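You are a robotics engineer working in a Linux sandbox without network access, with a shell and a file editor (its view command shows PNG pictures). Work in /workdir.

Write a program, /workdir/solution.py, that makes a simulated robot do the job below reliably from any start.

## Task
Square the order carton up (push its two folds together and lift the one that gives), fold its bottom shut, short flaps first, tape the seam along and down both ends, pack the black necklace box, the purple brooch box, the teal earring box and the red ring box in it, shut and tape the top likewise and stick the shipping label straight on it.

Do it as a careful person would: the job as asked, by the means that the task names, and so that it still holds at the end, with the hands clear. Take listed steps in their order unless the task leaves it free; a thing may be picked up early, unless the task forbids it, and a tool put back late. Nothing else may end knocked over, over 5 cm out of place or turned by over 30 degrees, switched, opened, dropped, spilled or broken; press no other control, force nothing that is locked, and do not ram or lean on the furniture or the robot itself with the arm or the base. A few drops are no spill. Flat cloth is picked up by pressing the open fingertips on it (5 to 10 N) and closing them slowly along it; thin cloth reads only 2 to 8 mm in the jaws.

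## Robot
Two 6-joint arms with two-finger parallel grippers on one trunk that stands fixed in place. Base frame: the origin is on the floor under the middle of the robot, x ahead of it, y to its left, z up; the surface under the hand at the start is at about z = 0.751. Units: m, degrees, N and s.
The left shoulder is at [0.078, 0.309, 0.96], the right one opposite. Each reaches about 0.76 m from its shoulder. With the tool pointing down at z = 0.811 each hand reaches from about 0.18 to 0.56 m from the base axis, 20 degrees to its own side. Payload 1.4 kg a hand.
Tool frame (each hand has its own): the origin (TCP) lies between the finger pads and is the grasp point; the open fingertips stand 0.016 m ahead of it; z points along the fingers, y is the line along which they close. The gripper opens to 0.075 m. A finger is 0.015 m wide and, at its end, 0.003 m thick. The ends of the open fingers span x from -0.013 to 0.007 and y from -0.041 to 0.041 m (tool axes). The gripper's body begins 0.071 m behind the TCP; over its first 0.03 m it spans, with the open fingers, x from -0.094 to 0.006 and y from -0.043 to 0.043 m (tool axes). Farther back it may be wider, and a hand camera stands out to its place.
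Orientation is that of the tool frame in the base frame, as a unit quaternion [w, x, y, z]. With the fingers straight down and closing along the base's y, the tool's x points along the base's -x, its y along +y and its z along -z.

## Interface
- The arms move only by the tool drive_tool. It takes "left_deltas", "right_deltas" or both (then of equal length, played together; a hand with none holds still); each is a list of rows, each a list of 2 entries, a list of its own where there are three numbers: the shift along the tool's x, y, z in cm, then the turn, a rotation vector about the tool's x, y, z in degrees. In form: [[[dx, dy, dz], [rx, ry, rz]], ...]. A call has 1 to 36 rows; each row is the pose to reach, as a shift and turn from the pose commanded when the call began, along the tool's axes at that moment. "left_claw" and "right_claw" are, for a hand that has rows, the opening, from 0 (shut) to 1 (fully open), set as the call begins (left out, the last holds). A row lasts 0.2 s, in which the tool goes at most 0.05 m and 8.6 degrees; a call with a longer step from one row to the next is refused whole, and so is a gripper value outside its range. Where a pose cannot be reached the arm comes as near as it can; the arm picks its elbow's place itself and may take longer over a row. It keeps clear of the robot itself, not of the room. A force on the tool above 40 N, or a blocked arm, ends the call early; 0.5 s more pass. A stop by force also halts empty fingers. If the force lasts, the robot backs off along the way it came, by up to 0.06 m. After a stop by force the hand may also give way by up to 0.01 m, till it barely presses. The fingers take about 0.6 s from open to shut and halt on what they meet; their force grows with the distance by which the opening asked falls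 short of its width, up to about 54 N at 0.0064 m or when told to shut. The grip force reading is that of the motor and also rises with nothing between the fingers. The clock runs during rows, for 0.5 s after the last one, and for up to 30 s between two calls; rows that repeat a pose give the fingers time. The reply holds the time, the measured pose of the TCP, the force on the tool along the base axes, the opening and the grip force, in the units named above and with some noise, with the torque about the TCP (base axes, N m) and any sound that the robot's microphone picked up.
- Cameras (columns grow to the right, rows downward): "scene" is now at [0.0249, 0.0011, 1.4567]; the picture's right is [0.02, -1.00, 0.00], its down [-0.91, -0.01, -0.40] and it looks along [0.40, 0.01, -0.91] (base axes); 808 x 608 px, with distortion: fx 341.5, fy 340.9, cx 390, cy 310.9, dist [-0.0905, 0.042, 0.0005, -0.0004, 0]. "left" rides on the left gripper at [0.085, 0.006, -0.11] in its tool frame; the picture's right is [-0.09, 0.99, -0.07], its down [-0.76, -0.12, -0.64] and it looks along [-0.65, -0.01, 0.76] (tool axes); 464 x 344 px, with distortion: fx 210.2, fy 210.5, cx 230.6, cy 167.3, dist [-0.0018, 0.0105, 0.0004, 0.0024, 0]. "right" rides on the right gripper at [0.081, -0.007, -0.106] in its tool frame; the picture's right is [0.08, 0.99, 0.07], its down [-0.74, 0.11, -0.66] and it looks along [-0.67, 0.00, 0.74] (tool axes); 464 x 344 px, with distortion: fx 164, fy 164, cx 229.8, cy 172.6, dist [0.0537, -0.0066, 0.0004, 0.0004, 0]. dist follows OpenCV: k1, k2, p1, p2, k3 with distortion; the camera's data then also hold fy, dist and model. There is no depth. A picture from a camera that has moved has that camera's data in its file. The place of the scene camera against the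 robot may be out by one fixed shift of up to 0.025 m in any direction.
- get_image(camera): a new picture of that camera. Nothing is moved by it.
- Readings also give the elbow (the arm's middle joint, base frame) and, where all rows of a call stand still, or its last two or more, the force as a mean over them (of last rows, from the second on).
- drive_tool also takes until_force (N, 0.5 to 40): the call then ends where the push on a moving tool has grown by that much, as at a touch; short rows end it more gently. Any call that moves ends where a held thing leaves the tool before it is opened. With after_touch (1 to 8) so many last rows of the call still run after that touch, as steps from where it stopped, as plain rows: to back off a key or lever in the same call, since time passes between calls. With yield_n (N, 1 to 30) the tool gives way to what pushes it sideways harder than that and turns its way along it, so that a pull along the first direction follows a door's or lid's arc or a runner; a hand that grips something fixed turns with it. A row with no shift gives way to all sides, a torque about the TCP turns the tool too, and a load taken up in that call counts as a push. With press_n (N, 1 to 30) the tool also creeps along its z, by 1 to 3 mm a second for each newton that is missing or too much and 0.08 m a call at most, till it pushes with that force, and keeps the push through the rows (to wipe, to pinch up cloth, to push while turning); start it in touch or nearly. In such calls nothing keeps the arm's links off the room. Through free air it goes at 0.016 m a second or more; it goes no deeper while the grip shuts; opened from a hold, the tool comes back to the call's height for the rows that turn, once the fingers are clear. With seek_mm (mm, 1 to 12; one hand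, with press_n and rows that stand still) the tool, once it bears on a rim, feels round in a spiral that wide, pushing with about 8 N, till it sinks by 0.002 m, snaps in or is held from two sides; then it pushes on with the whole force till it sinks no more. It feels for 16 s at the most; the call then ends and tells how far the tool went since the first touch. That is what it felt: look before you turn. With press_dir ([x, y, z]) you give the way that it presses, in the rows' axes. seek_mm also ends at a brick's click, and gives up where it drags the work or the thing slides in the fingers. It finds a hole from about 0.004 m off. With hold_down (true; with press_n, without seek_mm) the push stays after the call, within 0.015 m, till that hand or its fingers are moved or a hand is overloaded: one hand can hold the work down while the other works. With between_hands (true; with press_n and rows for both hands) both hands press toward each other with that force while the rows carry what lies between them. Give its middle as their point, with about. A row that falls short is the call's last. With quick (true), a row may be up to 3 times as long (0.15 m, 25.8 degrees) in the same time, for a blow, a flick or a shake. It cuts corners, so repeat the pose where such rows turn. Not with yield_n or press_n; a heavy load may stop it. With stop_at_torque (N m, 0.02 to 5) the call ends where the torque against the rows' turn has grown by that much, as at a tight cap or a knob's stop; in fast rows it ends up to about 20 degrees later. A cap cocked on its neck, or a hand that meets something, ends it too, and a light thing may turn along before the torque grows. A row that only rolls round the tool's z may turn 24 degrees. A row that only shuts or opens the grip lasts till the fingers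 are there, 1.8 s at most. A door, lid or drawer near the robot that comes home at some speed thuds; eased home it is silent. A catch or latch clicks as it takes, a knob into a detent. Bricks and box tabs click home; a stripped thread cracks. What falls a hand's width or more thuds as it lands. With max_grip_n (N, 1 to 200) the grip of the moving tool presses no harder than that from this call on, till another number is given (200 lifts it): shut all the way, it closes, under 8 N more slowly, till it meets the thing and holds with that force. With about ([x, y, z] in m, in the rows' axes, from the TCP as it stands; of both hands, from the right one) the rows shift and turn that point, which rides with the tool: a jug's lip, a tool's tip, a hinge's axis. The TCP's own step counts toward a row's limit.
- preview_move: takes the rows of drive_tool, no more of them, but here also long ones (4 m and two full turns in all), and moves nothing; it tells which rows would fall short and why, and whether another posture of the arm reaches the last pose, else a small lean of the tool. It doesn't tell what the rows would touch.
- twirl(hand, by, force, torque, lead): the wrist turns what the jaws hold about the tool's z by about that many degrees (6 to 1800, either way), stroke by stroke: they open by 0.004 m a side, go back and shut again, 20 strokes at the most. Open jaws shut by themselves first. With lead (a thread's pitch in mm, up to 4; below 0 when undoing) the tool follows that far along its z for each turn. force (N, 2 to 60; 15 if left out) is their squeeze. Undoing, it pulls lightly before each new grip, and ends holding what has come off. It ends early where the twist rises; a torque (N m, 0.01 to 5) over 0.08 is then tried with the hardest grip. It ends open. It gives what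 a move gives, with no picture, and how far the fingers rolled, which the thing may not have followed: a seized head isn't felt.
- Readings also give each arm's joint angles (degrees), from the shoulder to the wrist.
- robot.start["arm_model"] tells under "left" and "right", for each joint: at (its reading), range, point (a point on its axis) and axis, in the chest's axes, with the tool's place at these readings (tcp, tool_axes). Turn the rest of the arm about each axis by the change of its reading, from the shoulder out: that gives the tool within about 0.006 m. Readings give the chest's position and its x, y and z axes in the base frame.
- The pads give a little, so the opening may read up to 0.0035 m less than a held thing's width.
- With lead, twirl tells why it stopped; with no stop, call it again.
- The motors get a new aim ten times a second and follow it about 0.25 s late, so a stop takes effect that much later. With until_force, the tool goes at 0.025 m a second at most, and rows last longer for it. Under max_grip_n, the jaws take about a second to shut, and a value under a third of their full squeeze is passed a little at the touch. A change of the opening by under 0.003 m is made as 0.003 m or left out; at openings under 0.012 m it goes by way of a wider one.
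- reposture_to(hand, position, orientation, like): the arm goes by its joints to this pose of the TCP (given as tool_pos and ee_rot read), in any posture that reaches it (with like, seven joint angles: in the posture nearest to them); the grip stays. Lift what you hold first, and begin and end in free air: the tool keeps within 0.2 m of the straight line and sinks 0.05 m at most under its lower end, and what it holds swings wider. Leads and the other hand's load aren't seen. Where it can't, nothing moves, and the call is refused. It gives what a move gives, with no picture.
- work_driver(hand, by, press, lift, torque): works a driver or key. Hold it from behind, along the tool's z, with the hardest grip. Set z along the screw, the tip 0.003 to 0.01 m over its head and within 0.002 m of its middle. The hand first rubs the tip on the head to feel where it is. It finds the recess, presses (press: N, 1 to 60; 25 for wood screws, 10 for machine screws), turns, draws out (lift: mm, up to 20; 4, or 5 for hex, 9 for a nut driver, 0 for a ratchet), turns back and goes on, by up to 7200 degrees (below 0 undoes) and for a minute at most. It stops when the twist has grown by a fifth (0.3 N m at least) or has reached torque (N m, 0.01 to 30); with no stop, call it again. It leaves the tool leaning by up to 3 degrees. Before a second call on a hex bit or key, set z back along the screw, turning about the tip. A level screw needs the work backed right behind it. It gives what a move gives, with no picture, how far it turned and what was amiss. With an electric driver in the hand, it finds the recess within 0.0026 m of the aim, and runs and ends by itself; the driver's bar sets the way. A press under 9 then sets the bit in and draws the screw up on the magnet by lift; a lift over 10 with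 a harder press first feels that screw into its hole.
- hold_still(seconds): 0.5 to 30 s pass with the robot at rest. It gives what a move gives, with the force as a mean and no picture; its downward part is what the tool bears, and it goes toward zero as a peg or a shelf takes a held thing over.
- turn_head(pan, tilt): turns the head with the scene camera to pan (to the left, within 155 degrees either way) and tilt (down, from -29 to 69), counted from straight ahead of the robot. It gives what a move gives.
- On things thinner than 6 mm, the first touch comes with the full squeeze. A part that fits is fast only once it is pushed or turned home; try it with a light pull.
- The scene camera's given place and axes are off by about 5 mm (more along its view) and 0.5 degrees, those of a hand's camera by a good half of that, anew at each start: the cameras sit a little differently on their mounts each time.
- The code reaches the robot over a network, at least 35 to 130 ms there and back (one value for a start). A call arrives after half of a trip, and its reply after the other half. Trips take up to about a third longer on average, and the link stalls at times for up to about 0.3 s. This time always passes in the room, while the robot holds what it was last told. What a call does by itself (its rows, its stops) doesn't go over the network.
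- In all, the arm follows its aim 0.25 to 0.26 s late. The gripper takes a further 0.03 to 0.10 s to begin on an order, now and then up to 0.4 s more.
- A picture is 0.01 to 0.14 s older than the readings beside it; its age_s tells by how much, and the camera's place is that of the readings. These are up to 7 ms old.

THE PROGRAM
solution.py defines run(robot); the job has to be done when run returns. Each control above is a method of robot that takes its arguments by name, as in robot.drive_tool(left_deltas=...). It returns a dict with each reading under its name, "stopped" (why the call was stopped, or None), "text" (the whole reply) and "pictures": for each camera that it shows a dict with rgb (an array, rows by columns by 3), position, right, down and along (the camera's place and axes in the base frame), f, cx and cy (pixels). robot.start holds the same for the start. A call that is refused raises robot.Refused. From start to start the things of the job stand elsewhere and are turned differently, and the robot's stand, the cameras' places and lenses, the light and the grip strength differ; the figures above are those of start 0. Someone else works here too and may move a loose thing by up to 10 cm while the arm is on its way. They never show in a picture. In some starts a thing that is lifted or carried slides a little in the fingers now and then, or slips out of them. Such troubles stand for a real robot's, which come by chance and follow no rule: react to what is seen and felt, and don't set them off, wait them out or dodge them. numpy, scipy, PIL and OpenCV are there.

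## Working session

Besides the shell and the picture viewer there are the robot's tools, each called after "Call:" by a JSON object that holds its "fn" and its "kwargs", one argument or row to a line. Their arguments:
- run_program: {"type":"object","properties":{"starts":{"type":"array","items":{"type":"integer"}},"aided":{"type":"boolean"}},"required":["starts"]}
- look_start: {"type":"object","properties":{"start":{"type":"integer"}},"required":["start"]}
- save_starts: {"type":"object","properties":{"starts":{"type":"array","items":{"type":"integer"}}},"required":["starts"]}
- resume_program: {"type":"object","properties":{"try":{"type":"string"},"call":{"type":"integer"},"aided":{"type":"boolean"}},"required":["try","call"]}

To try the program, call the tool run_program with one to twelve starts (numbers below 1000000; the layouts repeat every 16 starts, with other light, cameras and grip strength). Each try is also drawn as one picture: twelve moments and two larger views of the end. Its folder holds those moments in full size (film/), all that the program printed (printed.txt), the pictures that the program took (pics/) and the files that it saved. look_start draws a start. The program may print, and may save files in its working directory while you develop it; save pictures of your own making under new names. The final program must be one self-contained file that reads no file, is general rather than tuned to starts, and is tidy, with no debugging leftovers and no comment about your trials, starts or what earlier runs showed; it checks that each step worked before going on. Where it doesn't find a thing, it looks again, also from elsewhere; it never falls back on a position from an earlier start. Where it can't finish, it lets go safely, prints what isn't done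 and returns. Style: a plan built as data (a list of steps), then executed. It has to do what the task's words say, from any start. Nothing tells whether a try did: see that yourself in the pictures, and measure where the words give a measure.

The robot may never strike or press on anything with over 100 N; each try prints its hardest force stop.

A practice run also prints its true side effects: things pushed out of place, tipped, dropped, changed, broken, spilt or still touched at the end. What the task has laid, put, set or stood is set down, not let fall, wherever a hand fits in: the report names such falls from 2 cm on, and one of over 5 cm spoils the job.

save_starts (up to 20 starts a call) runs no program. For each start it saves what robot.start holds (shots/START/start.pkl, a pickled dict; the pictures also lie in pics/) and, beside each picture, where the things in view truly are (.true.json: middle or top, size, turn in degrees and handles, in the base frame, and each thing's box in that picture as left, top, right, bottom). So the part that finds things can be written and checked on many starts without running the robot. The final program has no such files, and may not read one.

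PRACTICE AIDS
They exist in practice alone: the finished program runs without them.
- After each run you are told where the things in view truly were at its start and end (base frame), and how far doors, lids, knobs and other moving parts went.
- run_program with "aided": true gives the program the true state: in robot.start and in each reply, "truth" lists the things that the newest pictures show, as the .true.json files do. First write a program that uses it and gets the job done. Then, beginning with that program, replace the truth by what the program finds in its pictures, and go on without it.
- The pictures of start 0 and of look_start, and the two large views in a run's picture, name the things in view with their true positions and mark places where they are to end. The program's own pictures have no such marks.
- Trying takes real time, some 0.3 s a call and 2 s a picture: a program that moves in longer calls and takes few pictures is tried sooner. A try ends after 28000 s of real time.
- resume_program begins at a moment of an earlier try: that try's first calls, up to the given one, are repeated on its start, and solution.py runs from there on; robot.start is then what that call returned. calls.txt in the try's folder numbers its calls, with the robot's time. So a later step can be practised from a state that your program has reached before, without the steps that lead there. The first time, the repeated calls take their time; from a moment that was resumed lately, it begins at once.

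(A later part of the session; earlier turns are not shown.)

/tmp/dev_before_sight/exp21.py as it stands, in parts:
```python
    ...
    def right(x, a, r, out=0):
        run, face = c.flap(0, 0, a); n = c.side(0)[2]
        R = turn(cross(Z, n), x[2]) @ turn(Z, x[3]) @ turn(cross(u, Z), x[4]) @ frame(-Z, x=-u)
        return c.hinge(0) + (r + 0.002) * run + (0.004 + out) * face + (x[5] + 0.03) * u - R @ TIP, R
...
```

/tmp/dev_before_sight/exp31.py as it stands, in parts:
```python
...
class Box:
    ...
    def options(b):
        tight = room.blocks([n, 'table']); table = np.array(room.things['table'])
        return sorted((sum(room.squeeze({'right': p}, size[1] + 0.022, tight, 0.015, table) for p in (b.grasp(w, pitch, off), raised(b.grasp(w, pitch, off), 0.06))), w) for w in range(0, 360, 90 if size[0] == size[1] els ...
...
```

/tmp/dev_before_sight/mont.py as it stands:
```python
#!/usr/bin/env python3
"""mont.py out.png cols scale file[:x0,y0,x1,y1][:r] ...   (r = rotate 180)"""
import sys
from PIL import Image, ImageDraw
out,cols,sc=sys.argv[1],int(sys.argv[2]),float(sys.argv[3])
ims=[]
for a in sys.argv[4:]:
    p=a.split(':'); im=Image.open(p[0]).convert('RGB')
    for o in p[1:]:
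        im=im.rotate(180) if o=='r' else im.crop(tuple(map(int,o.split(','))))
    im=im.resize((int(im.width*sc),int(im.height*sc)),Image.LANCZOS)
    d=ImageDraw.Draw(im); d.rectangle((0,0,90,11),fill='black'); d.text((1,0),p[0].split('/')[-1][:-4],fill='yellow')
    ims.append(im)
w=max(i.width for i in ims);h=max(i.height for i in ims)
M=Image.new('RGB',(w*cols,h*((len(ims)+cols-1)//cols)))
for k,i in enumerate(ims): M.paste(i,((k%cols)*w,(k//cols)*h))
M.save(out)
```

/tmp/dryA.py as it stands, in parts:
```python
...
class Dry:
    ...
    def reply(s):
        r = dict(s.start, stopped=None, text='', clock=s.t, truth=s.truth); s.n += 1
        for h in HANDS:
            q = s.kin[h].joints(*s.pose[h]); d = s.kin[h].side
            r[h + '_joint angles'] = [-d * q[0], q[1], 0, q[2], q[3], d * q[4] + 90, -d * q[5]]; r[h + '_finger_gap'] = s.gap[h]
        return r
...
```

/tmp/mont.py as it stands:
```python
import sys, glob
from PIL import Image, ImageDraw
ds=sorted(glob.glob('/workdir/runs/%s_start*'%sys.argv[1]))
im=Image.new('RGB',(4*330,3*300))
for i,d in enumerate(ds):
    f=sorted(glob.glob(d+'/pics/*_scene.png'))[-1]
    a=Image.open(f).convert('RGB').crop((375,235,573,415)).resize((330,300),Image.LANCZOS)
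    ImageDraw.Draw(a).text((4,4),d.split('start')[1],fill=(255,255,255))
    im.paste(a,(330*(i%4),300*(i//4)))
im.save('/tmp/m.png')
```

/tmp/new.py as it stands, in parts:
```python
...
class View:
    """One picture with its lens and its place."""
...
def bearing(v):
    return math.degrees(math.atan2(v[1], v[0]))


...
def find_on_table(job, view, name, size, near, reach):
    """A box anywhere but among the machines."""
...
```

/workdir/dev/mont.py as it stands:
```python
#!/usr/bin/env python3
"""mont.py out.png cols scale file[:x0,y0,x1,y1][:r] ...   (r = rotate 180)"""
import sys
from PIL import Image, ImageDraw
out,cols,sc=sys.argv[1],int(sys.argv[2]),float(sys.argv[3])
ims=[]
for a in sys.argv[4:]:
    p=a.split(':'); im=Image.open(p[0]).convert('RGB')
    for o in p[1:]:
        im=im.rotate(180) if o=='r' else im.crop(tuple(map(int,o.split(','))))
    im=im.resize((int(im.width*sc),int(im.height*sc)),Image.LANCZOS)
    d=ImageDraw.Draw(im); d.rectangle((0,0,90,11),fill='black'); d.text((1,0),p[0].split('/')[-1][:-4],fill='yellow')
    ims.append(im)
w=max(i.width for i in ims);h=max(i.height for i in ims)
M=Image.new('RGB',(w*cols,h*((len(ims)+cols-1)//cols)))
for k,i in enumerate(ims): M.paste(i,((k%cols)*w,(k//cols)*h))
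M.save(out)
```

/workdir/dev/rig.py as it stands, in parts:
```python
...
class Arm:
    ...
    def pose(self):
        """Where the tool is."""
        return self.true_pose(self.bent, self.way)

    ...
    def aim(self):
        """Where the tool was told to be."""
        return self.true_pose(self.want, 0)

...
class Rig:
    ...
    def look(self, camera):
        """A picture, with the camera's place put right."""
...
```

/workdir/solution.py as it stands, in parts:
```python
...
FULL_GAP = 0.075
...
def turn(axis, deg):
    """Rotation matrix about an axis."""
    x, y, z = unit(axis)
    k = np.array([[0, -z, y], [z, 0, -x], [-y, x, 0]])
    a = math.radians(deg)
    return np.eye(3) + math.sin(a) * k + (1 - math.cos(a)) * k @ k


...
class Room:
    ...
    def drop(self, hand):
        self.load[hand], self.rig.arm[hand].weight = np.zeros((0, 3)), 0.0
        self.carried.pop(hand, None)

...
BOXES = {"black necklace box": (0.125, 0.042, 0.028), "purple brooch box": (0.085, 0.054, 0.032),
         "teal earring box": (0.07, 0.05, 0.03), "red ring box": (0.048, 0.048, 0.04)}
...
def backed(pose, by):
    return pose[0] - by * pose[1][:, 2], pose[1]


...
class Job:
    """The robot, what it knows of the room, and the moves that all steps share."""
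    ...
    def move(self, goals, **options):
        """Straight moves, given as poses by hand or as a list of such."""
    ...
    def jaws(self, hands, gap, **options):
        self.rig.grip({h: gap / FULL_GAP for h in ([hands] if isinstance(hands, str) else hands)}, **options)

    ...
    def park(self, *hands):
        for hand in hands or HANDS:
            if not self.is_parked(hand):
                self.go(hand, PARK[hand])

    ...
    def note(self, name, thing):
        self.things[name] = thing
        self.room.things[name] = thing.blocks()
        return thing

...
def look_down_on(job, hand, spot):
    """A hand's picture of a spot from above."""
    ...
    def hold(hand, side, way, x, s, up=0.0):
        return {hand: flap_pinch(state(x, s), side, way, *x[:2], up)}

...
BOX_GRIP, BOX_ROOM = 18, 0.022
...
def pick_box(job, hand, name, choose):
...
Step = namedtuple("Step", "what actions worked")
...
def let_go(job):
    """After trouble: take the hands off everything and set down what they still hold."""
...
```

```bash
cd /workdir && cat dev/job.py | sed -n 1,140p; sed -n 1,190p dev/rig.py
```

```text
# ---------------------------------------------------------------- the job's state and common moves

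DOWN = frame(-Z, x=-X)
PARK = {"left": np.array([25.0, 0, 95, 70, 0, 0]), "right": np.array([-45.0, 0, 95, 70, 0, 0])}
LIFT = np.array([0.0, -9, 0, 9, 0, 0])

# The carton's places (x, y, yaw) at which the arms have reach to spare, the best one first.
FOR_TUCKING = 0.395, -0.165, -96
FOR_THE_BOTTOM = np.array(list(product((0.42, 0.405, 0.435, 0.45, 0.462, 0.472), (-0.195, -0.175, -0.215, -0.235), [-47])))
FOR_THE_TOP = np.array(list(product((0.458, 0.44, 0.47, 0.482), (-0.205, -0.18, -0.225), [-48])))
FOR_PACKING = np.array([[0.078, -0.32, swing - 83] + turn(Z, swing) @ (0.337 * X) for swing in sorted(range(-12, 25, 2), key=abs)])


def bearing(v):
    return math.degrees(math.atan2(v[1], v[0]))


def other_hand(hand):
    return HANDS[1 - HANDS.index(hand)]


def raised(pose, by):
    return pose[0] + by * Z, pose[1]


def backed(pose, by):
    return pose[0] - by * pose[1][:, 2], pose[1]


def leaning(way, pitch):
    """Axes of a hand that points down and, by some degrees, along a level direction."""
    return turn(cross(way, Z), pitch) @ frame(-Z, x=-way)


def touch(point, toward, R, gap=0.0):
    """The pose in which the fingertips' foremost corner in a direction lies at a point."""
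    n = np.tanh(8 * toward @ R)
    return point - R @ [0.0075 * n[0] - 0.0005, (gap / 2 + 0.003) * n[1], TIP[2]], R


class Job:
    """The robot, what it knows of the room, and the moves that all steps share."""

    def __init__(self, robot):
        self.rig = Rig(robot)
        self.arm = self.rig.arm
        self.room = Room(self.rig, 0.75)
        self.view = self.tints = self.carton = self.carton_view = self.gun_home = self.gun_colours = self.held = self.hold = None
        self.things, self.troubles, self.fallen, self.strip_unfinished = {}, [], set(), False

    def move(self, goals, **options):
        """Straight moves, given as poses by hand or as a list of such."""
        if isinstance(goals, list):
            goals = {h: [g[h] for g in goals] for h in goals[0]}
        push = {h: self.arm[h].push for h in goals}
        stopped = self.rig.line(goals, **options)
        if stopped and "left the tool" in stopped and not any(len(self.room.load[h]) for h in goals):
            push.update(options.get("push", {}))
            goals, push = ({h: v[-1] if isinstance(v, list) else v for h, v in by_hand.items()} for by_hand in (goals, push))
            stopped = self.rig.line(goals, **{**options, "push": push})
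        check(not stopped, f"a move was stopped ({stopped})")

    def go(self, hand, goal, gap=None):
        self.room.go(hand, goal, None if gap is None else gap / FULL_GAP)

    def jaws(self, hands, gap, **options):
        self.rig.grip({h: gap / FULL_GAP for h in ([hands] if isinstance(hands, str) else hands)}, **options)

    def pinch(self, *hands):
        self.jaws(hands, 0)
        check(all(self.arm[h].gap > 0.001 for h in hands), "a flap is not between the fingers")

    def bear(self, **forces):
        """Change what the hands push with, where they are."""
        self.move({h: self.arm[h].aim for h in forces}, rest=2, push=forces)

    def is_parked(self, hand):
        return np.abs(self.arm[hand].want - PARK[hand]).max() < 3

    def park(self, *hands):
        for hand in hands or HANDS:
            if not self.is_parked(hand):
                self.go(hand, PARK[hand])

    def look(self, camera="scene"):
        self.view = self.without_arms(self.rig.look(camera))
        return self.view

    def without_arms(self, view):
        """Leave out of a picture what the arms hide where they are now."""
        view.cover(np.vstack([self.room.balls(hand, arm.bent) for hand, arm in self.arm.items()]))
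        return view

    def heard(self, sound):
        return sound in self.rig.reply["text"].partition("heard")[2].partition("\n")[0]

    def expect(self, carton):
        self.carton = carton
        self.room.things["carton"] = carton.blocks()
        return carton

    def note(self, name, thing):
        self.things[name] = thing
        self.room.things[name] = thing.blocks()
        return thing

    def crowding(self, thing, name="carton", want=0.03):
        """How near a thing would come to the others: 0 with room to spare, 4 in touch."""
        shell = filled(thing.blocks(), 0.04)
        return 4 * max(0, 1 - self.room.space(np.vstack([shell, shell + (thing.p - shell) * LEVEL / 2]), name).min() / want) ** 2


class Trouble(Exception):
    """A step cannot go on."""


def check(fine, otherwise):
    if not fine:
        raise Trouble(otherwise)


def blend(a, b, s):
    return a[0] + s * (b[0] - a[0]), from_rotvec(s * rotvec(b[1] @ a[1].T)) @ a[1]


def apart(a, b):
    return np.linalg.norm(a[0] - b[0]), math.degrees(math.acos(min(1, (np.sum(a[1] * b[1]) - 1) / 2)))


class Arm:
    """One arm: its readings, what they mean in the room, and what to command to get somewhere.

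    The joints have zero errors, sag and play (so the tool is not where it is read), and they
    stick (so the reading trails the command). Both are taken out here.
    """

    USUAL = np.array([0.0, 10, 95, 75, 0, 0])
    SAG = np.array([0.0, 0.045, 0.04, 0.5, 0.45, 0.0])
    PLAY = np.array([0.14, 0.03, 0.03, 0.03, 0.05, 0.05])
    STICK = np.array([0.24, 0.2, 0.21, 0.33, 0.36, 0.42])
    STICK_PER_NM = np.array([0.03, 0.066, 0.07, 0.15, 0.25, 0.2])
    GIVE = np.degrees(1 / np.array([80.0, 80, 80, 10, 10, 10]))
    WRIST_TORQUE = 3.6

    def __init__(self, hand, start):
        self.hand = hand
        self.kin = Kinematics(hand)
        self.zero, self.shift = np.zeros(6), np.zeros(3)
        self.stick = np.ones(6)
        self.way = np.zeros(6)
        self.push, self.at = np.zeros(3), TIP
        self.weight, self.weight_at = 0.0, TIP
        self.read(start)
        model = start.get("arm_model")
        self.want = self.kin.from_reading(model[hand]["at"]) if model else self.q
        self.sent = self.kin.pose(self.want)
        self.claw = self.gap / FULL_GAP

    def read(self, reply):
        h = self.hand
        self.q = self.kin.from_reading(reply[h + "_joint angles"])
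        self.gap = reply[h + "_finger_gap"]

    def set_errors(self, zero, shift):
        """The joints' zero errors, and by how much the tool is misplaced in the usual posture."""
        self.zero = zero
        self.shift = shift + self.kin.pose(self.USUAL)[0] - self.kin.pose(self.USUAL + zero)[0]

    def true_pose(self, q, way):
        p, R = self.kin.pose(q + self.zero + self.SAG * self.kin.weight(q) - self.PLAY * way)
        return p + self.shift, R

    @property
    def pose(self):
        """Where the tool is."""
        return self.true_pose(self.bent, self.way)

    @property
    def bent(self):
        return self.q - self.SAG * self.strain(self.q, self.push)

    def strain(self, q, push):
        """Joint torques that bear the load and make the point `at` of the tool exert a force."""
        return self.levers(q, self.at) @ push + self.levers(q, self.weight_at)[:, 2] * self.weight

    def levers(self, q, point):
        p, R = self.kin.pose(q + self.zero)
        return self.kin.jacobian(q + self.zero, p + R @ point)[:3].T

    @property
    def felt(self):
        """The force that the point `at` exerts, judged by how far the joints give."""
        lag = self.lag(self.q)
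        torque = (self.kin.joints(*self.sent) - self.q - 0.7 * self.way * lag) / self.GIVE - self.strain(self.q, np.zeros(3))
        trust = self.GIVE / lag
        return np.linalg.lstsq(self.levers(self.q, self.at) * trust[:, None], torque * trust, rcond=None)[0]

    @property
    def aim(self):
        """Where the tool was told to be."""
        return self.true_pose(self.want, 0)

    def joints(self, pose):
        """The reading at which the tool truly has this pose."""
        q = self.kin.joints(pose[0] - self.shift, pose[1])
        if q[2] < self.kin.BEND:
            raise Trouble(f"the {self.hand} arm is too short for a move")
        return q - self.zero - self.SAG * self.kin.weight(q)

    def margin(self, pose):
        return self.kin.margin(pose[0] - self.shift, pose[1], self.zero)

    def lag(self, q):
        return self.stick * (self.STICK + self.STICK_PER_NM * np.abs(self.kin.weight(q) - self.strain(q, self.push)))

    def ahead(self, q, push):
        """The joint angles to command so that the soft joints come to q while the tool pushes."""
        return q + (self.GIVE + self.SAG) * self.strain(q, push)

    def commands(self, path, pushes=None):
        """Poses to command so that the readings follow a path of joint angles while the tool pushes."""
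        poses = []
        for q, push in zip(path, pushes or [self.push] * len(path)):
            self.push = push / max(1, np.abs(self.strain(q, push)[3:]).max() / self.WRIST_TORQUE)
            self.way = np.clip(self.way + (q - self.want) / 0.08, -1, 1)
            self.want = q
            lead = self.ahead(q, self.push) + self.way * (self.lag(q) + self.PLAY)
            check(np.maximum(self.kin.LOW - q, q - self.kin.HIGH).max() < 4, f"a joint of the {self.hand} arm would pass its end")
            poses.append(self.kin.pose(np.clip(lead, self.kin.LOW + 0.3, self.kin.HIGH - 0.3)))
        return poses


class Rig:
    """Moves of both arms, given as true poses in the base frame."""

    def __init__(self, robot):
        self.robot = robot
        self.arm = {h: Arm(h, robot.start) for h in HANDS}
        self.mount = {c: np.zeros(6) for c in ("scene",) + HANDS}
        self.reply = robot.start
        self.seat = {h: self.camera_seat(h, robot.start) for h in HANDS if h in robot.start.get("pictures", ())}

    @staticmethod
    def camera_seat(hand, start):
        """The tool's pose in the axes of its camera."""
        view, axes = View(start["pictures"][hand]), Rot.from_quat(np.roll(start[hand + "_ee_rot"], -1)).as_matrix()
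        return (start[hand + "_tool_pos"] - view.p) @ view.R, view.R.T @ axes

    def take(self, reply):
        self.reply = reply
        for arm in self.arm.values():
            arm.read(reply)
        return reply

    def send(self, poses, claws, **options):
        """One call of drive_tool. Returns why it was stopped, or None."""
        for h, path in poses.items():
            p0, R0 = self.arm[h].sent
            options[h + "_deltas"] = [[(100 * R0.T @ (p - p0)).tolist(), rotvec(R0.T @ R).tolist()] for p, R in path]
            if h in claws:
                options[h + "_claw"] = self.arm[h].claw = float(np.clip(claws[h], 0, 1))
            if any(d > 0.049 or a > 8.5 for d, a in map(apart, [(p0, R0)] + path, path)):
                options["quick"] = True
        reply = self.take(self.robot.drive_tool(**options))
        for h, path in poses.items():
            self.arm[h].sent = path[-1]
        after_call(self, options, reply)
        stopped = reply["stopped"] or ("out of reach" in reply["text"] and "out of reach") or None
        if stopped:
            for h in HANDS:
                self.regain(h)
        return stopped

    def regain(self, hand):
        """After a stop the commanded pose is unknown: command the present one afresh."""
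        arm = self.arm[hand]
        arm.want, arm.way, arm.push = arm.q, np.zeros(6), np.zeros(3)
        arm.sent = arm.kin.pose(arm.q)
        with suppress(self.robot.Refused):
            self.take(self.robot.reposture_to(hand=hand, position=arm.sent[0].tolist(), orientation=to_quat(arm.sent[1]),
                                              like=list(self.reply[hand + "_joint angles"])))
            after_call(self, {hand + "_deltas": 0}, self.reply)

    def play(self, paths, claws=None, push=None, **options):
        """Follow lists of joint angles, one per row."""
        n = max(len(path) for path in paths.values())
        before = {h: (self.arm[h].want, self.arm[h].way, self.arm[h].push) for h in paths}
        try:
            poses = {h: self.arm[h].commands(list(path) + [path[-1]] * (n - len(path)), (push or {}).get(h)) for h, path in paths.items()}
        except Trouble:
            for h, state in before.items():
                self.arm[h].want, self.arm[h].way, self.arm[h].push = state
            raise
        for i in range(0, n, 36):
            stopped = self.send({h: path[i:i + 36] for h, path in poses.items()}, {} if i else claws or {}, **options)
            if stopped:
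                return stopped
        return None

    def line(self, goals, step=0.025, claws=None, rest=0, spin=7.5, push=None, **options):
```

```bash
cd /workdir && cat > dev/inject143.txt <<'E'


import pickle as _pickle
_n = [0]
_jaws = Job.jaws


def _shot(job, view, tag):
    truth = {t["name"]: t for t in job.rig.reply.get("truth", []) if t["name"] in BOXES}
    _n[0] += 1
    _pickle.dump(dict(tag=tag, view={k: getattr(view, k) for k in ("rgb", "p", "R", "f", "c", "dist", "free", "camera")}, truth=truth,
                      level=job.room.level, room={k: np.array(v) for k, v in job.room.things.items()},
                      known={k: (v.p, v.R, v.size) for k, v in job.things.items() if k in BOXES}), open("shot%02d.pkl" % _n[0], "wb"))


def _jw(self, hands, gap, **options):
    if options.get("max_grip_n") == BOX_GRIP and gap == 0:
        arm = self.arm[hands]
        a = np.round(1000 * (arm.pose[0] - arm.aim[0]), 1)
        _shot(self, self.look(hands), "down " + self.now)
        print("  lag", self.now, hands, a, np.round(1000 * (arm.pose[0] - arm.aim[0]), 1))
    _jaws(self, hands, gap, **options)


Job.jaws = _jw


def tip_boxes(job):
    for name in BOXES:
        job.now = name
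        hand = "left" if job.things[name].p[1] > 0.03 else "right"
        try:
            pick_box(job, hand, name, partial(grasp_to_pass, hand=hand) if hand == "left" else grasp_to_pack)
            p, R = job.arm[hand].aim
            axis = turn(Z, job.hold[0]) @ job.things[name].R[:, 0]
            rolled = max(((p - 0.015 * Z, turn(axis, a) @ R) for a in (58, -58)), key=job.arm[hand].margin)
            job.move({hand: rolled})
            job.jaws(hand, FULL_GAP, max_grip_n=200)
            job.room.drop(hand)
            job.move({hand: [backed(rolled, 0.04), (p + 0.04 * Z, R)]})
            job.note(name, job.things[name])
            job.park(hand)
        except Trouble as t:
            print("tipping", name, t)
            let_go(job)
        _shot(job, job.look(), "after " + name)
    for hand, spot in (("left", [0.42, 0.15]), ("right", [0.42, 0.05]), ("left", [0.45, 0.0])):
        with suppress(Trouble):
            _shot(job, look_down_on(job, hand, np.array([*spot, job.room.level])), "above")
    _shot(job, job.look(), "end")


PLAN = [PLAN[0], Step("tip", [tip_boxes], lambda job: True)]
E
cat dev/final_139.txt dev/inject143.txt > solution.py; grep -n "def look" -A14 dev/rig.py
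```

```text
245:    def look(self, camera):
246-        """A picture, with the camera's place put right."""
247-        reply = self.robot.get_image(camera=camera)
248-        view = View(reply["pictures"][camera])
249-        view.camera = camera
250-        if camera in HANDS:
251-            arm, (p, R) = self.arm[camera], self.seat[camera]
252-            arm.q = arm.kin.joints(view.p + view.R @ p, view.R @ R)
253-            view.reading = arm.q, arm.bent, arm.way
254-        self.correct(view)
255-        after_look(self, view, reply)
256-        return view
257-
258-    def correct(self, view):
259-        p, R = view.given
```

Call:
{"fn": "run_program", "kwargs": {
  "starts": [7178,7001,7036,7055,7122],
  "aided": true
}}

```text
start 7178: the program ran to its end; ended at 106 s after 87 calls; force stops 0; side effects: none; picture: runs/143_start7178/film.png
truly, at the start (base frame, m): order carton middle [0.531, -0.232, 0.758], turned -111.0 degrees; black necklace box middle [0.4, 0.118, 0.77], turned 75.0 degrees; order carton inside top [0.492, -0.217, 0.832], turned -111.0 degrees; purple brooch box middle [0.342, -0.016, 0.772], turned 149.0 degrees; teal earring box middle [0.52, -0.013, 0.771], turned -88.0 degrees; red ring box middle [0.525, 0.101, 0.776], turned -51.0 degrees; shipping label middle [0.628, -0.027, 0.831], turned -96.0 degrees; order carton back bottom flap middle [0.399, -0.336, 0.766], turned to 0.0 degrees (shut 90.0, open 0.0); order carton front bottom flap middle [0.452, -0.201, 0.758], turned to 0.0 degrees (shut 90.0, open 0.0); order carton left bottom flap middle [0.468, -0.172, 0.764], turned to 0.0 degrees (shut 90.0, open 0.0); order carton back wall middle [0.478, -0.367, 0.766], turned to 178.0 degrees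 (shut 90.0, open 0.0); order carton left wall middle [0.543, -0.202, 0.764], turned to 2.0 degrees (shut 90.0, open 0.0); order carton back top flap middle [0.556, -0.398, 0.766], turned to 0.0 degrees (shut 90.0, open 0.0); order carton front top flap middle [0.609, -0.263, 0.758], turned to 0.0 degrees (shut 90.0, open 0.0); order carton left top flap middle [0.618, -0.232, 0.764], turned to 0.0 degrees (shut 90.0, open 0.0); flower brooch middle [0.639, 0.374, 0.761], turned 174.0 degrees
truly, at the end (base frame, m): order carton middle [0.531, -0.232, 0.758], turned -111.0 degrees; black necklace box middle [0.401, 0.096, 0.77], turned 79.0 degrees; order carton inside top [0.492, -0.217, 0.832], turned -111.0 degrees; purple brooch box middle [0.342, -0.016, 0.772], turned 149.0 degrees; teal earring box middle [0.52, -0.013, 0.771], turned -88.0 degrees; red ring box middle [0.543, 0.08, 0.776], turned -43.0 degrees; shipping label middle [0.628, -0.027, 0.831], turned -96.0 degrees; order carton right bottom flap middle [0.391, -0.368, 0.76], turned to -0.0 degrees (shut 90.0, open 0.0); order carton back bottom flap middle [0.399, -0.336, 0.766], turned to 0.0 degrees (shut 90.0, open 0.0); order carton back wall middle [0.478, -0.367, 0.766], turned to 178.0 degrees (shut 90.0, open 0.0); red tape gun middle [0.499, -0.57, 0.785], turned -3.0 degrees; order carton back top flap middle [0.556, -0.398, 0.766], turned to 0.0 degrees (shut 90.0, open 0.0); flower brooch middle [0.639, 0.374, 0.761], turned 174.0 degrees; bead bracelet middle [0.67, 0.471, 0.762]; order carton front bottom flap middle [0.452, -0.201, 0.758], turned to 0.0 degrees (shut 90.0, open 0.0); order slip middle [0.635, 0.253, 0.756], turned -50.0 degrees
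truly, parts that move: order carton back bottom flap turns from 90 (shut) to 0 (open) degrees: 0 at the start, 0 to 0 on the way, 0 at the end; order carton front bottom flap turns from 90 (shut) to 0 (open) degrees: 0 at the start, 0 to 0 on the way, 0 at the end; order carton left bottom flap turns from 90 (shut) to 0 (open) degrees: 0 at the start, 0 to 0 on the way, 0 at the end; order carton back wall turns from 90 (shut) to 0 (open) degrees: 178 at the start, 178 to 178 on the way, 178 at the end; order carton left wall turns from 90 (shut) to 0 (open) degrees: 2 at the start, 2 to 2 on the way, 2 at the end; order carton back top flap turns from 90 (shut) to 0 (open) degrees: 0 at the start, 0 to 0 on the way, 0 at the end; order carton front top flap turns from 90 (shut) to 0 (open) degrees: 0 at the start, 0 to 0 on the way, 0 at the end; order carton left top flap turns from 90 (shut) to 0 (open) degrees: 0 at the start, 0 to 0 on the way, 0 at the end
  lag black necklace box left [-2.4 -1.4 -0.9] [-2.9 -1.1 -1.7]
tipping purple brooch box a joint of the right arm would pass its end
tipping teal earring box a joint of the right arm would pass its end
  lag red ring box left [-0.2  1.7 -1.5] [-0.  1. -1.]
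The order is packed, taped and labelled.

start 7001: the program ran to its end; ended at 130 s after 105 calls; force stops 0; side effects: none; picture: runs/143_start7001/film.png
truly, at the start (base frame, m): black necklace box middle [0.378, 0.259, 0.759], turned -107.0 degrees; order carton inside top [0.454, -0.065, 0.82], turned -124.0 degrees; purple brooch box middle [0.32, 0.173, 0.761], turned -134.0 degrees; teal earring box middle [0.445, 0.169, 0.76], turned -94.0 degrees; red ring box middle [0.499, 0.29, 0.765], turned -102.0 degrees; shipping label middle [0.582, 0.181, 0.82], turned -88.0 degrees; order carton back bottom flap middle [0.339, -0.162, 0.755], turned to 0.0 degrees (shut 90.0, open 0.0); order carton front bottom flap middle [0.419, -0.041, 0.746], turned to 0.0 degrees (shut 90.0, open 0.0); order carton back wall middle [0.409, -0.209, 0.755], turned to 178.0 degrees (shut 90.0, open 0.0); order carton left bottom flap middle [0.44, -0.016, 0.752], turned to 0.0 degrees (shut 90.0, open 0.0); label feeder middle [0.608, 0.182, 0.782], turned -88.0 degrees; order carton left wall middle [0.507, -0.061, 0.752], turned to 2.0 degrees (shut 90.0, open 0.0); order carton back top flap middle [0.479, -0.255, 0.755], turned to 0.0 degrees (shut 90.0, open 0.0); order carton front top flap middle [0.559, -0.135, 0.746], turned to 0.0 degrees (shut 90.0, open 0.0); order carton left top flap middle [0.575, -0.106, 0.752], turned to 0.0 degrees (shut 90.0, open 0.0); order slip middle [0.583, 0.473, 0.745], turned -90.0 degrees
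truly, at the end (base frame, m): order carton middle [0.489, -0.088, 0.746], turned -124.0 degrees; black necklace box middle [0.386, 0.278, 0.759], turned -108.0 degrees; order carton inside top [0.454, -0.065, 0.82], turned -124.0 degrees; purple brooch box middle [0.338, 0.19, 0.761], turned -135.0 degrees; teal earring box middle [0.448, 0.143, 0.76], turned -87.0 degrees; red ring box middle [0.527, 0.281, 0.765], turned -120.0 degrees; shipping label middle [0.582, 0.181, 0.82], turned -88.0 degrees; order slip middle [0.583, 0.473, 0.745], turned -90.0 degrees; flower brooch middle [0.577, 0.583, 0.749], turned -180.0 degrees; order carton right top flap middle [0.458, -0.28, 0.749], turned to -0.0 degrees (shut 90.0, open 0.0); order carton right wall middle [0.391, -0.236, 0.749], turned to 2.0 degrees (shut 90.0, open 0.0); red tape gun middle [0.548, -0.391, 0.774], turned 27.0 degrees; order carton back top flap middle [0.479, -0.255, 0.755], turned to 0.0 degrees (shut 90.0, open 0.0); order carton back wall middle [0.409, -0.209, 0.755], turned to 178.0 degrees (shut 90.0, open 0.0); label feeder middle [0.608, 0.182, 0.782], turned -88.0 degrees; order carton back bottom flap middle [0.339, -0.162, 0.755], turned to 0.0 degrees (shut 90.0, open 0.0)
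truly, parts that move: order carton back bottom flap turns from 90 (shut) to 0 (open) degrees: 0 at the start, 0 to 0 on the way, 0 at the end; order carton front bottom flap turns from 90 (shut) to 0 (open) degrees: 0 at the start, 0 to 0 on the way, 0 at the end; order carton back wall turns from 90 (shut) to 0 (open) degrees: 178 at the start, 178 to 178 on the way, 178 at the end; order carton left bottom flap turns from 90 (shut) to 0 (open) degrees: 0 at the start, 0 to 0 on the way, 0 at the end; order carton left wall turns from 90 (shut) to 0 (open) degrees: 2 at the start, 2 to 2 on the way, 2 at the end; order carton back top flap turns from 90 (shut) to 0 (open) degrees: 0 at the start, 0 to 0 on the way, 0 at the end; order carton front top flap turns from 90 (shut) to 0 (open) degrees: 0 at the start, 0 to 0 on the way, 0 at the end; order carton left top flap turns from 90 (shut) to 0 (open) degrees: 0 at the start, 0 to 0 on the way, 0 at the end
  lag black necklace box left [-0.8 -0.4 -0.4] [-0.6 -0.3 -0.5]
  lag purple brooch box left [-3.  -0.  -1.3] [-2.9 -0.4 -1.5]
  lag teal earring box left [-2.1 -0.3 -1.2] [-1.7 -0.4 -1. ]
  lag red ring box left [-0.7 -1.9 -2.9] [-0.9 -2.  -3.2]
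The order is packed, taped and labelled.

start 7036: the program ran to its end; ended at 128 s after 105 calls; force stops 0; side effects: none; picture: runs/143_start7036/film.png
truly, at the start (base frame, m): black necklace box middle [0.356, 0.255, 0.756], turned -67.0 degrees; order carton inside top [0.46, -0.052, 0.817], turned -98.0 degrees; purple brooch box middle [0.378, 0.132, 0.758], turned -14.0 degrees; teal earring box middle [0.491, 0.148, 0.757], turned -79.0 degrees; red ring box middle [0.484, 0.244, 0.762], turned -101.0 degrees; shipping label middle [0.602, 0.173, 0.817], turned -91.0 degrees; order carton front bottom flap middle [0.419, -0.046, 0.743], turned to 0.0 degrees (shut 90.0, open 0.0); order carton left bottom flap middle [0.426, -0.014, 0.749], turned to 0.0 degrees (shut 90.0, open 0.0); order carton back bottom flap middle [0.4, -0.19, 0.752], turned to 0.0 degrees (shut 90.0, open 0.0); order carton left wall middle [0.506, -0.025, 0.749], turned to 2.0 degrees (shut 90.0, open 0.0); order carton back wall middle [0.483, -0.201, 0.752], turned to 178.0 degrees (shut 90.0, open 0.0); order carton left top flap middle [0.587, -0.036, 0.749], turned to 0.0 degrees (shut 90.0, open 0.0); order carton front top flap middle [0.586, -0.068, 0.743], turned to 0.0 degrees (shut 90.0, open 0.0); order carton back top flap middle [0.567, -0.212, 0.752], turned to 0.0 degrees (shut 90.0, open 0.0); label feeder middle [0.628, 0.172, 0.779], turned -91.0 degrees
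truly, at the end (base frame, m): order carton middle [0.502, -0.057, 0.743], turned -98.0 degrees; black necklace box middle [0.368, 0.237, 0.756], turned -64.0 degrees; order carton inside top [0.46, -0.052, 0.817], turned -98.0 degrees; purple brooch box middle [0.4, 0.125, 0.758], turned -16.0 degrees; teal earring box middle [0.49, 0.121, 0.757], turned -72.0 degrees; red ring box middle [0.486, 0.286, 0.762], turned -105.0 degrees; shipping label middle [0.602, 0.173, 0.817], turned -91.0 degrees; order slip middle [0.56, 0.454, 0.742], turned -145.0 degrees; flower brooch middle [0.552, 0.572, 0.747], turned -175.0 degrees; order carton right bottom flap middle [0.399, -0.223, 0.746], turned to -0.0 degrees (shut 90.0, open 0.0); order carton back bottom flap middle [0.4, -0.19, 0.752], turned to 0.0 degrees (shut 90.0, open 0.0); order carton right wall middle [0.479, -0.234, 0.746], turned to 2.0 degrees (shut 90.0, open 0.0); red tape gun middle [0.604, -0.416, 0.771], turned 3.0 degrees; bead bracelet middle [0.564, 0.673, 0.748]; order carton back wall middle [0.483, -0.201, 0.752], turned to 178.0 degrees (shut 90.0, open 0.0)
truly, parts that move: order carton front bottom flap turns from 90 (shut) to 0 (open) degrees: 0 at the start, 0 to 0 on the way, 0 at the end; order carton left bottom flap turns from 90 (shut) to 0 (open) degrees: 0 at the start, 0 to 0 on the way, 0 at the end; order carton back bottom flap turns from 90 (shut) to 0 (open) degrees: 0 at the start, 0 to 0 on the way, 0 at the end; order carton left wall turns from 90 (shut) to 0 (open) degrees: 2 at the start, 2 to 2 on the way, 2 at the end; order carton back wall turns from 90 (shut) to 0 (open) degrees: 178 at the start, 178 to 178 on the way, 178 at the end; order carton left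 top flap turns from 90 (shut) to 0 (open) degrees: 0 at the start, 0 to 0 on the way, 0 at the end; order carton front top flap turns from 90 (shut) to 0 (open) degrees: 0 at the start, 0 to 0 on the way, 0 at the end; order carton back top flap turns from 90 (shut) to 0 (open) degrees: 0 at the start, 0 to 0 on the way, 0 at the end
  lag black necklace box left [-1.9  0.1 -0.3] [-1.6  0.3 -0.2]
  lag purple brooch box left [-1.7  0.9 -0.4] [-1.9  0.7  0.2]
  lag teal earring box left [-1.1 -0.4 -0.3] [-1.  -0.1 -0.3]
  lag red ring box left [-0.2 -0.4 -0.7] [-0.3 -0.2 -0.7]
The order is packed, taped and labelled.

start 7055: the program ran to its end; ended at 124 s after 105 calls; force stops 0; side effects: none; picture: runs/143_start7055/film.png
truly, at the start (base frame, m): order carton middle [0.456, -0.072, 0.743], turned -88.0 degrees; black necklace box middle [0.349, 0.254, 0.755], turned 80.0 degrees; order carton inside top [0.414, -0.074, 0.817], turned -88.0 degrees; purple brooch box middle [0.334, 0.165, 0.757], turned -141.0 degrees; teal earring box middle [0.449, 0.181, 0.756], turned -123.0 degrees; red ring box middle [0.473, 0.312, 0.761], turned -74.0 degrees; shipping label middle [0.594, 0.181, 0.816], turned -79.0 degrees; order carton left bottom flap middle [0.374, -0.043, 0.749], turned to 0.0 degrees (shut 90.0, open 0.0); order carton front bottom flap middle [0.372, -0.075, 0.743], turned to 0.0 degrees (shut 90.0, open 0.0); order carton back bottom flap middle [0.377, -0.22, 0.751], turned to 0.0 degrees (shut 90.0, open 0.0); order carton left wall middle [0.454, -0.04, 0.749], turned to 2.0 degrees (shut 90.0, open 0.0); flower brooch middle [0.518, 0.578, 0.746], turned -174.0 degrees; bead bracelet middle [0.527, 0.679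, 0.747]; order slip middle [0.535, 0.469, 0.741], turned -84.0 degrees; order carton back wall middle [0.461, -0.217, 0.751], turned to 178.0 degrees (shut 90.0, open 0.0); order carton left top flap middle [0.535, -0.037, 0.749], turned to 0.0 degrees (shut 90.0, open 0.0)
truly, at the end (base frame, m): order carton middle [0.456, -0.072, 0.743], turned -88.0 degrees; black necklace box middle [0.346, 0.235, 0.755], turned 79.0 degrees; order carton inside top [0.414, -0.074, 0.817], turned -88.0 degrees; purple brooch box middle [0.355, 0.174, 0.772], turned -140.0 degrees; teal earring box middle [0.47, 0.205, 0.756], turned -131.0 degrees; red ring box middle [0.499, 0.321, 0.761], turned -77.0 degrees; shipping label middle [0.594, 0.181, 0.816], turned -79.0 degrees; order slip middle [0.535, 0.469, 0.741], turned -84.0 degrees; flower brooch middle [0.518, 0.578, 0.746], turned -174.0 degrees; order carton right bottom flap middle [0.382, -0.253, 0.745], turned to -0.0 degrees (shut 90.0, open 0.0); order carton back bottom flap middle [0.377, -0.22, 0.751], turned to 0.0 degrees (shut 90.0, open 0.0); red tape gun middle [0.551, -0.396, 0.77], turned 28.0 degrees; order carton right wall middle [0.462, -0.25, 0.745], turned to 2.0 degrees (shut 90.0, open 0.0); bead bracelet middle [0.527, 0.679, 0.747]; gift box lid middle [0.648, 0.588, 0.768], turned -171.0 degrees; hang tag middle [0.662, 0.463, 0.741], turned -79.0 degrees
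truly, parts that move: order carton left bottom flap turns from 90 (shut) to 0 (open) degrees: 0 at the start, 0 to 0 on the way, 0 at the end; order carton front bottom flap turns from 90 (shut) to 0 (open) degrees: 0 at the start, 0 to 0 on the way, 0 at the end; order carton back bottom flap turns from 90 (shut) to 0 (open) degrees: 0 at the start, 0 to 0 on the way, 0 at the end; order carton left wall turns from 90 (shut) to 0 (open) degrees: 2 at the start, 2 to 2 on the way, 2 at the end; order carton back wall turns from 90 (shut) to 0 (open) degrees: 178 at the start, 178 to 178 on the way, 178 at the end; order carton left top flap turns from 90 (shut) to 0 (open) degrees: 0 at the start, 0 to 0 on the way, 0 at the end; order carton back top flap turns from 90 (shut) to 0 (open) degrees: 0 at the start, 0 to 0 on the way, 0 at the end; order carton front top flap turns from 90 (shut) to 0 (open) degrees: 0 at the start, 0 to 0 on the way, 0 at the end
  lag black necklace box left [-0.1  2.1 -0.9] [ 0.3  1.9 -0.6]
  lag purple brooch box left [-2.2  0.1  1.2] [-1.8 -0.2  1.6]
  lag teal earring box left [-0.3  1.2 -0.6] [-0.2  1.4 -0.4]
  lag red ring box left [-2.4 -2.6  0.2] [-2.4 -2.1  0.1]
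The order is packed, taped and labelled.

start 7122: the program ran to its end; ended at 114 s after 96 calls; force stops 0; side effects: none; picture: runs/143_start7122/film.png
truly, at the start (base frame, m): order carton middle [0.402, -0.263, 0.756], turned -14.0 degrees; black necklace box middle [0.342, 0.07, 0.769], turned -110.0 degrees; order carton inside top [0.392, -0.304, 0.83], turned -14.0 degrees; purple brooch box middle [0.332, -0.029, 0.771], turned 73.0 degrees; teal earring box middle [0.425, -0.071, 0.77], turned -86.0 degrees; red ring box middle [0.472, 0.055, 0.775], turned -76.0 degrees; shipping label middle [0.575, -0.05, 0.83], turned -101.0 degrees; order carton left bottom flap middle [0.351, -0.333, 0.762], turned to 0.0 degrees (shut 90.0, open 0.0); order carton left wall middle [0.37, -0.255, 0.762], turned to 2.0 degrees (shut 90.0, open 0.0); order carton front bottom flap middle [0.381, -0.345, 0.756], turned to 0.0 degrees (shut 90.0, open 0.0); order carton left top flap middle [0.389, -0.177, 0.762], turned to 0.0 degrees (shut 90.0, open 0.0); order carton front top flap middle [0.422, -0.181, 0.756], turned to 0.0 degrees (shut 90.0, open 0.0); flower brooch middle [0.557, 0.351, 0.76], turned 176.0 degrees; bead bracelet middle [0.583, 0.449, 0.761]; order slip middle [0.557, 0.229, 0.755], turned -62.0 degrees; order carton back bottom flap middle [0.522, -0.379, 0.765], turned to 0.0 degrees (shut 90.0, open 0.0)
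truly, at the end (base frame, m): order carton middle [0.402, -0.263, 0.756], turned -14.0 degrees; black necklace box middle [0.339, 0.05, 0.769], turned -109.0 degrees; order carton inside top [0.392, -0.304, 0.83], turned -14.0 degrees; purple brooch box middle [0.335, -0.004, 0.771], turned 76.0 degrees; teal earring box middle [0.425, -0.071, 0.77], turned -86.0 degrees; red ring box middle [0.503, 0.061, 0.775], turned -86.0 degrees; shipping label middle [0.575, -0.05, 0.83], turned -101.0 degrees; red tape gun middle [0.427, -0.609, 0.784], turned 11.0 degrees; order carton left bottom flap middle [0.351, -0.333, 0.762], turned to 0.0 degrees (shut 90.0, open 0.0); order carton front bottom flap middle [0.381, -0.345, 0.756], turned to 0.0 degrees (shut 90.0, open 0.0); flower brooch middle [0.557, 0.351, 0.76], turned 176.0 degrees; bead bracelet middle [0.583, 0.449, 0.761]; order carton left wall middle [0.37, -0.255, 0.762], turned to 2.0 degrees (shut 90.0, open 0.0); order carton back bottom flap middle [0.522, -0.379, 0.765], turned to 0.0 degrees (shut 90.0, open 0.0); order slip middle [0.557, 0.229, 0.755], turned -62.0 degrees; order carton back wall middle [0.542, -0.298, 0.765], turned to 178.0 degrees (shut 90.0, open 0.0)
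truly, parts that move: order carton left bottom flap turns from 90 (shut) to 0 (open) degrees: 0 at the start, 0 to 0 on the way, 0 at the end; order carton left wall turns from 90 (shut) to 0 (open) degrees: 2 at the start, 2 to 2 on the way, 2 at the end; order carton front bottom flap turns from 90 (shut) to 0 (open) degrees: 0 at the start, 0 to 0 on the way, 0 at the end; order carton left top flap turns from 90 (shut) to 0 (open) degrees: 0 at the start, 0 to 0 on the way, 0 at the end; order carton front top flap turns from 90 (shut) to 0 (open) degrees: 0 at the start, 0 to 0 on the way, 0 at the end; order carton back bottom flap turns from 90 (shut) to 0 (open) degrees: 0 at the start, 0 to 0 on the way, 0 at the end; order carton back top flap turns from 90 (shut) to 0 (open) degrees: 0 at the start, 0 to 0 on the way, 0 at the end; order carton back wall turns from 90 (shut) to 0 (open) degrees: 178 at the start, 178 to 178 on the way, 178 at the end
  lag black necklace box left [-0.3 -1.3  2.3] [-0.1 -0.9  2. ]
  lag purple brooch box right [-0.1 -1.2 -0.4] [ 0.1 -1.  -0.1]
tipping teal earring box a joint of the right arm would pass its end
  lag red ring box left [-1.3  1.4 -1. ] [-0.9  1.4 -1.2]
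The order is packed, taped and labelled.
```

```bash
cd /workdir && cp dev/final_139.txt solution.py && ls runs | tail -5; ls runs/143_start7178; python3 dev/mont.py /tmp/m2.png 3 1.8 $(for d in runs/143_*; do echo $(ls $d/pics/*scene.png | tail -1):150,180,480,460; done)
```

```text
143_start7001
143_start7036
143_start7055
143_start7122
143_start7178
calls.txt
film
film.png
pics
printed.txt
shot01.pkl
shot02.pkl
shot03.pkl
shot04.pkl
shot05.pkl
shot06.pkl
shot07.pkl
shot08.pkl
shot09.pkl
shot10.pkl
solution.py
```

View /tmp/m2.png

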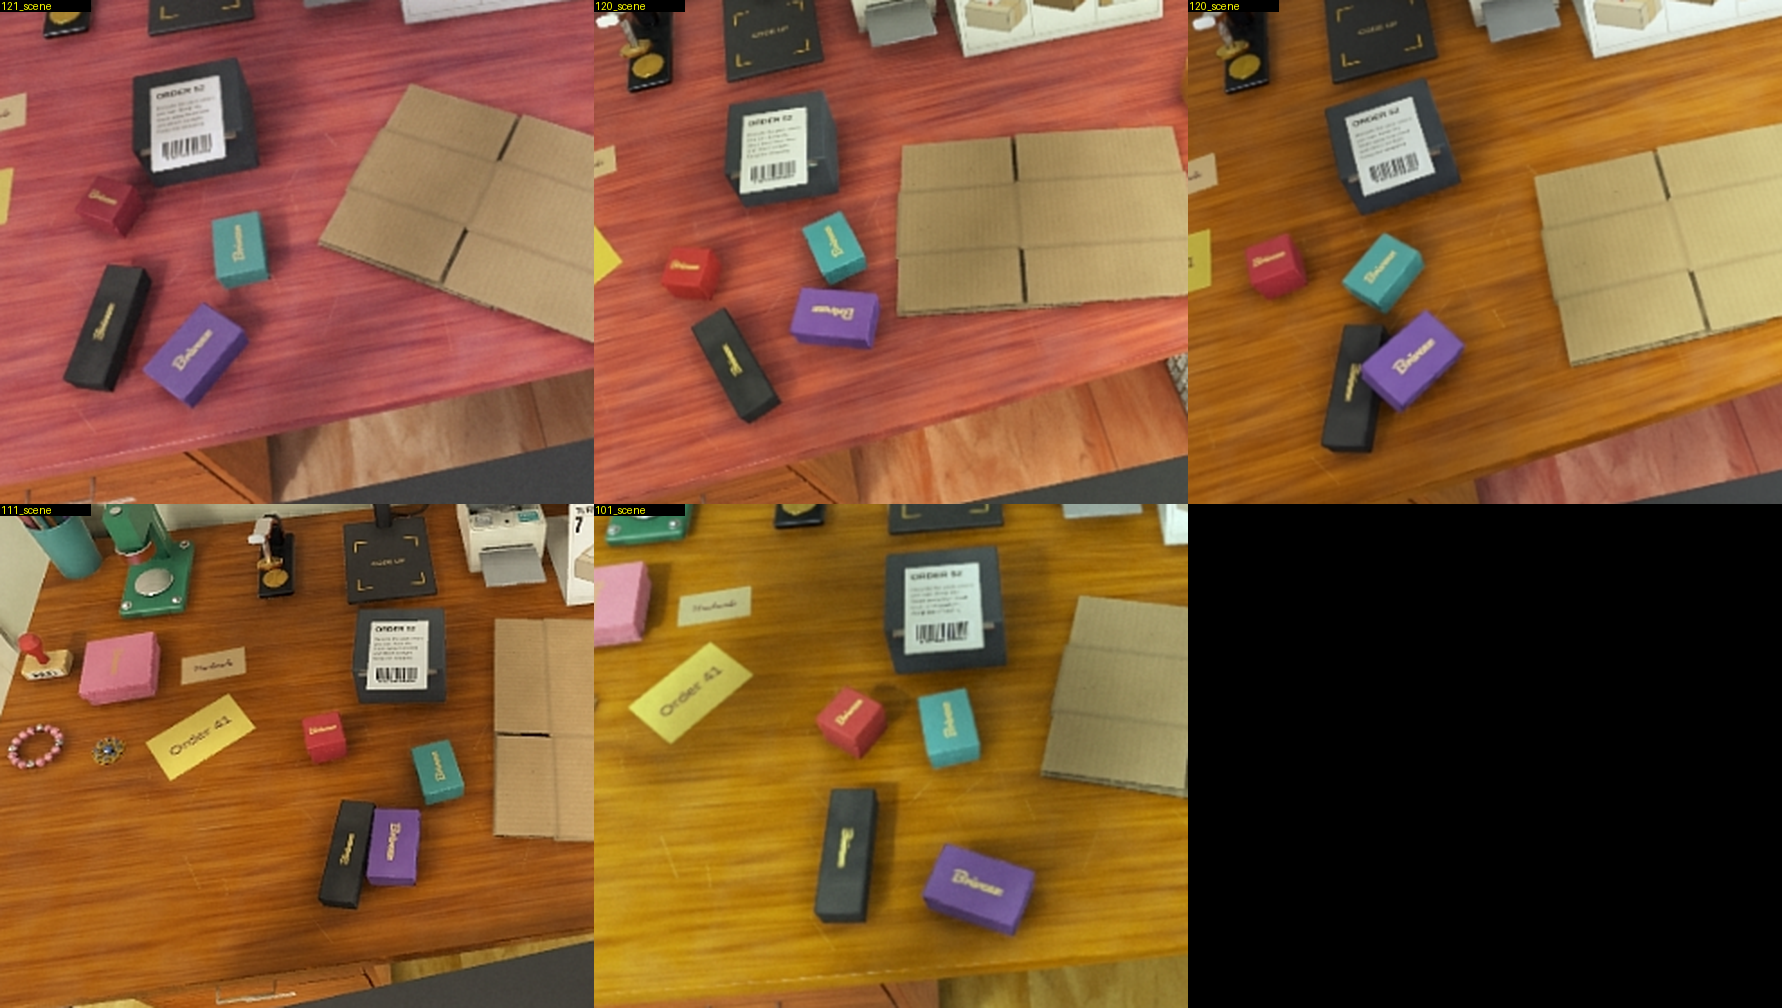

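```bash
cd /workdir && cat > /tmp/t11.py <<'E'
import sys,glob,pickle,importlib; sys.path.insert(0,'/tmp')
M=importlib.import_module(sys.argv[1] if len(sys.argv)>1 else 'old'); globals().update({k:v for k,v in vars(M).items() if not k.startswith('__')})
from types import SimpleNamespace as NS
def load(f):
    s=pickle.load(open(f,'rb')); v=View.__new__(View); v.__dict__.update(s['view'])
    return s,v,NS(room=NS(things=s['room'],level=s['level']))
if __name__=='__main__':
  import time
  for f in sorted(glob.glob('runs/143_*/shot*.pkl')):
    s,v,job=load(f)
    if s['tag'].startswith('down'):
        name=s['tag'][5:]; p,R,size=s['known'][name]; t=time.time()
        sc,b=find_on_table(job,v,name,size,p,0.12)
        print(f[14:25],name[:6],'%.2f'%sc,np.round(1000*(b.p-p)@R)[:2],round((bearing(b.R[:,0])-bearing(R[:,0])+45)%90-45),'%.1fs'%(time.time()-t))
E
python3 /tmp/t11.py; python3 - <<'E'
import pickle,glob,numpy as np
from PIL import Image
ims=[pickle.load(open(f,'rb')) for f in sorted(glob.glob('/workdir/runs/143_start7001/shot*.pkl'))]
ims=[s['view']['rgb'] for s in ims if s['tag'].startswith('down')][:3]+[np.array(Image.open(sorted(glob.glob('/workdir/runs/142_start7178/pics/*right.png'))[-3]).convert('RGB'))]
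Image.fromarray(np.hstack(ims)).save('/tmp/m3.png')
E
```

```text
7001/shot01 black  2.57 [-6.  0.] 0 0.3s
7001/shot03 purple 2.09 [-1.  0.] 0 0.2s
7001/shot05 teal e 2.15 [-1.  0.] 0 0.2s
7001/shot07 red ri 1.98 [-1. -2.] 3 0.2s
7036/shot01 black  2.85 [ 5. -0.] 0 0.2s
7036/shot03 purple 2.96 [-1.  0.] 0 0.2s
7036/shot05 teal e 2.78 [ 2. -0.] 0 0.2s
7036/shot07 red ri 2.25 [-0. -2.] 0 0.2s
7055/shot01 black  3.23 [1. 1.] 0 0.2s
7055/shot03 purple 2.94 [-2.  0.] 0 0.2s
7055/shot05 teal e 2.57 [0. 3.] 0 0.2s
7055/shot07 red ri 2.38 [-0. -1.] 0 0.2s
7122/shot01 black  2.97 [-7.  1.] 0 0.2s
7122/shot03 purple 3.35 [ 1. -1.] 1 0.2s
7122/shot06 red ri 2.17 [-2.  1.] 1 0.2s
7178/shot01 black  2.29 [ 1. -0.] 0 0.2s
7178/shot05 red ri 1.63 [1. 6.] -7 0.2s
```

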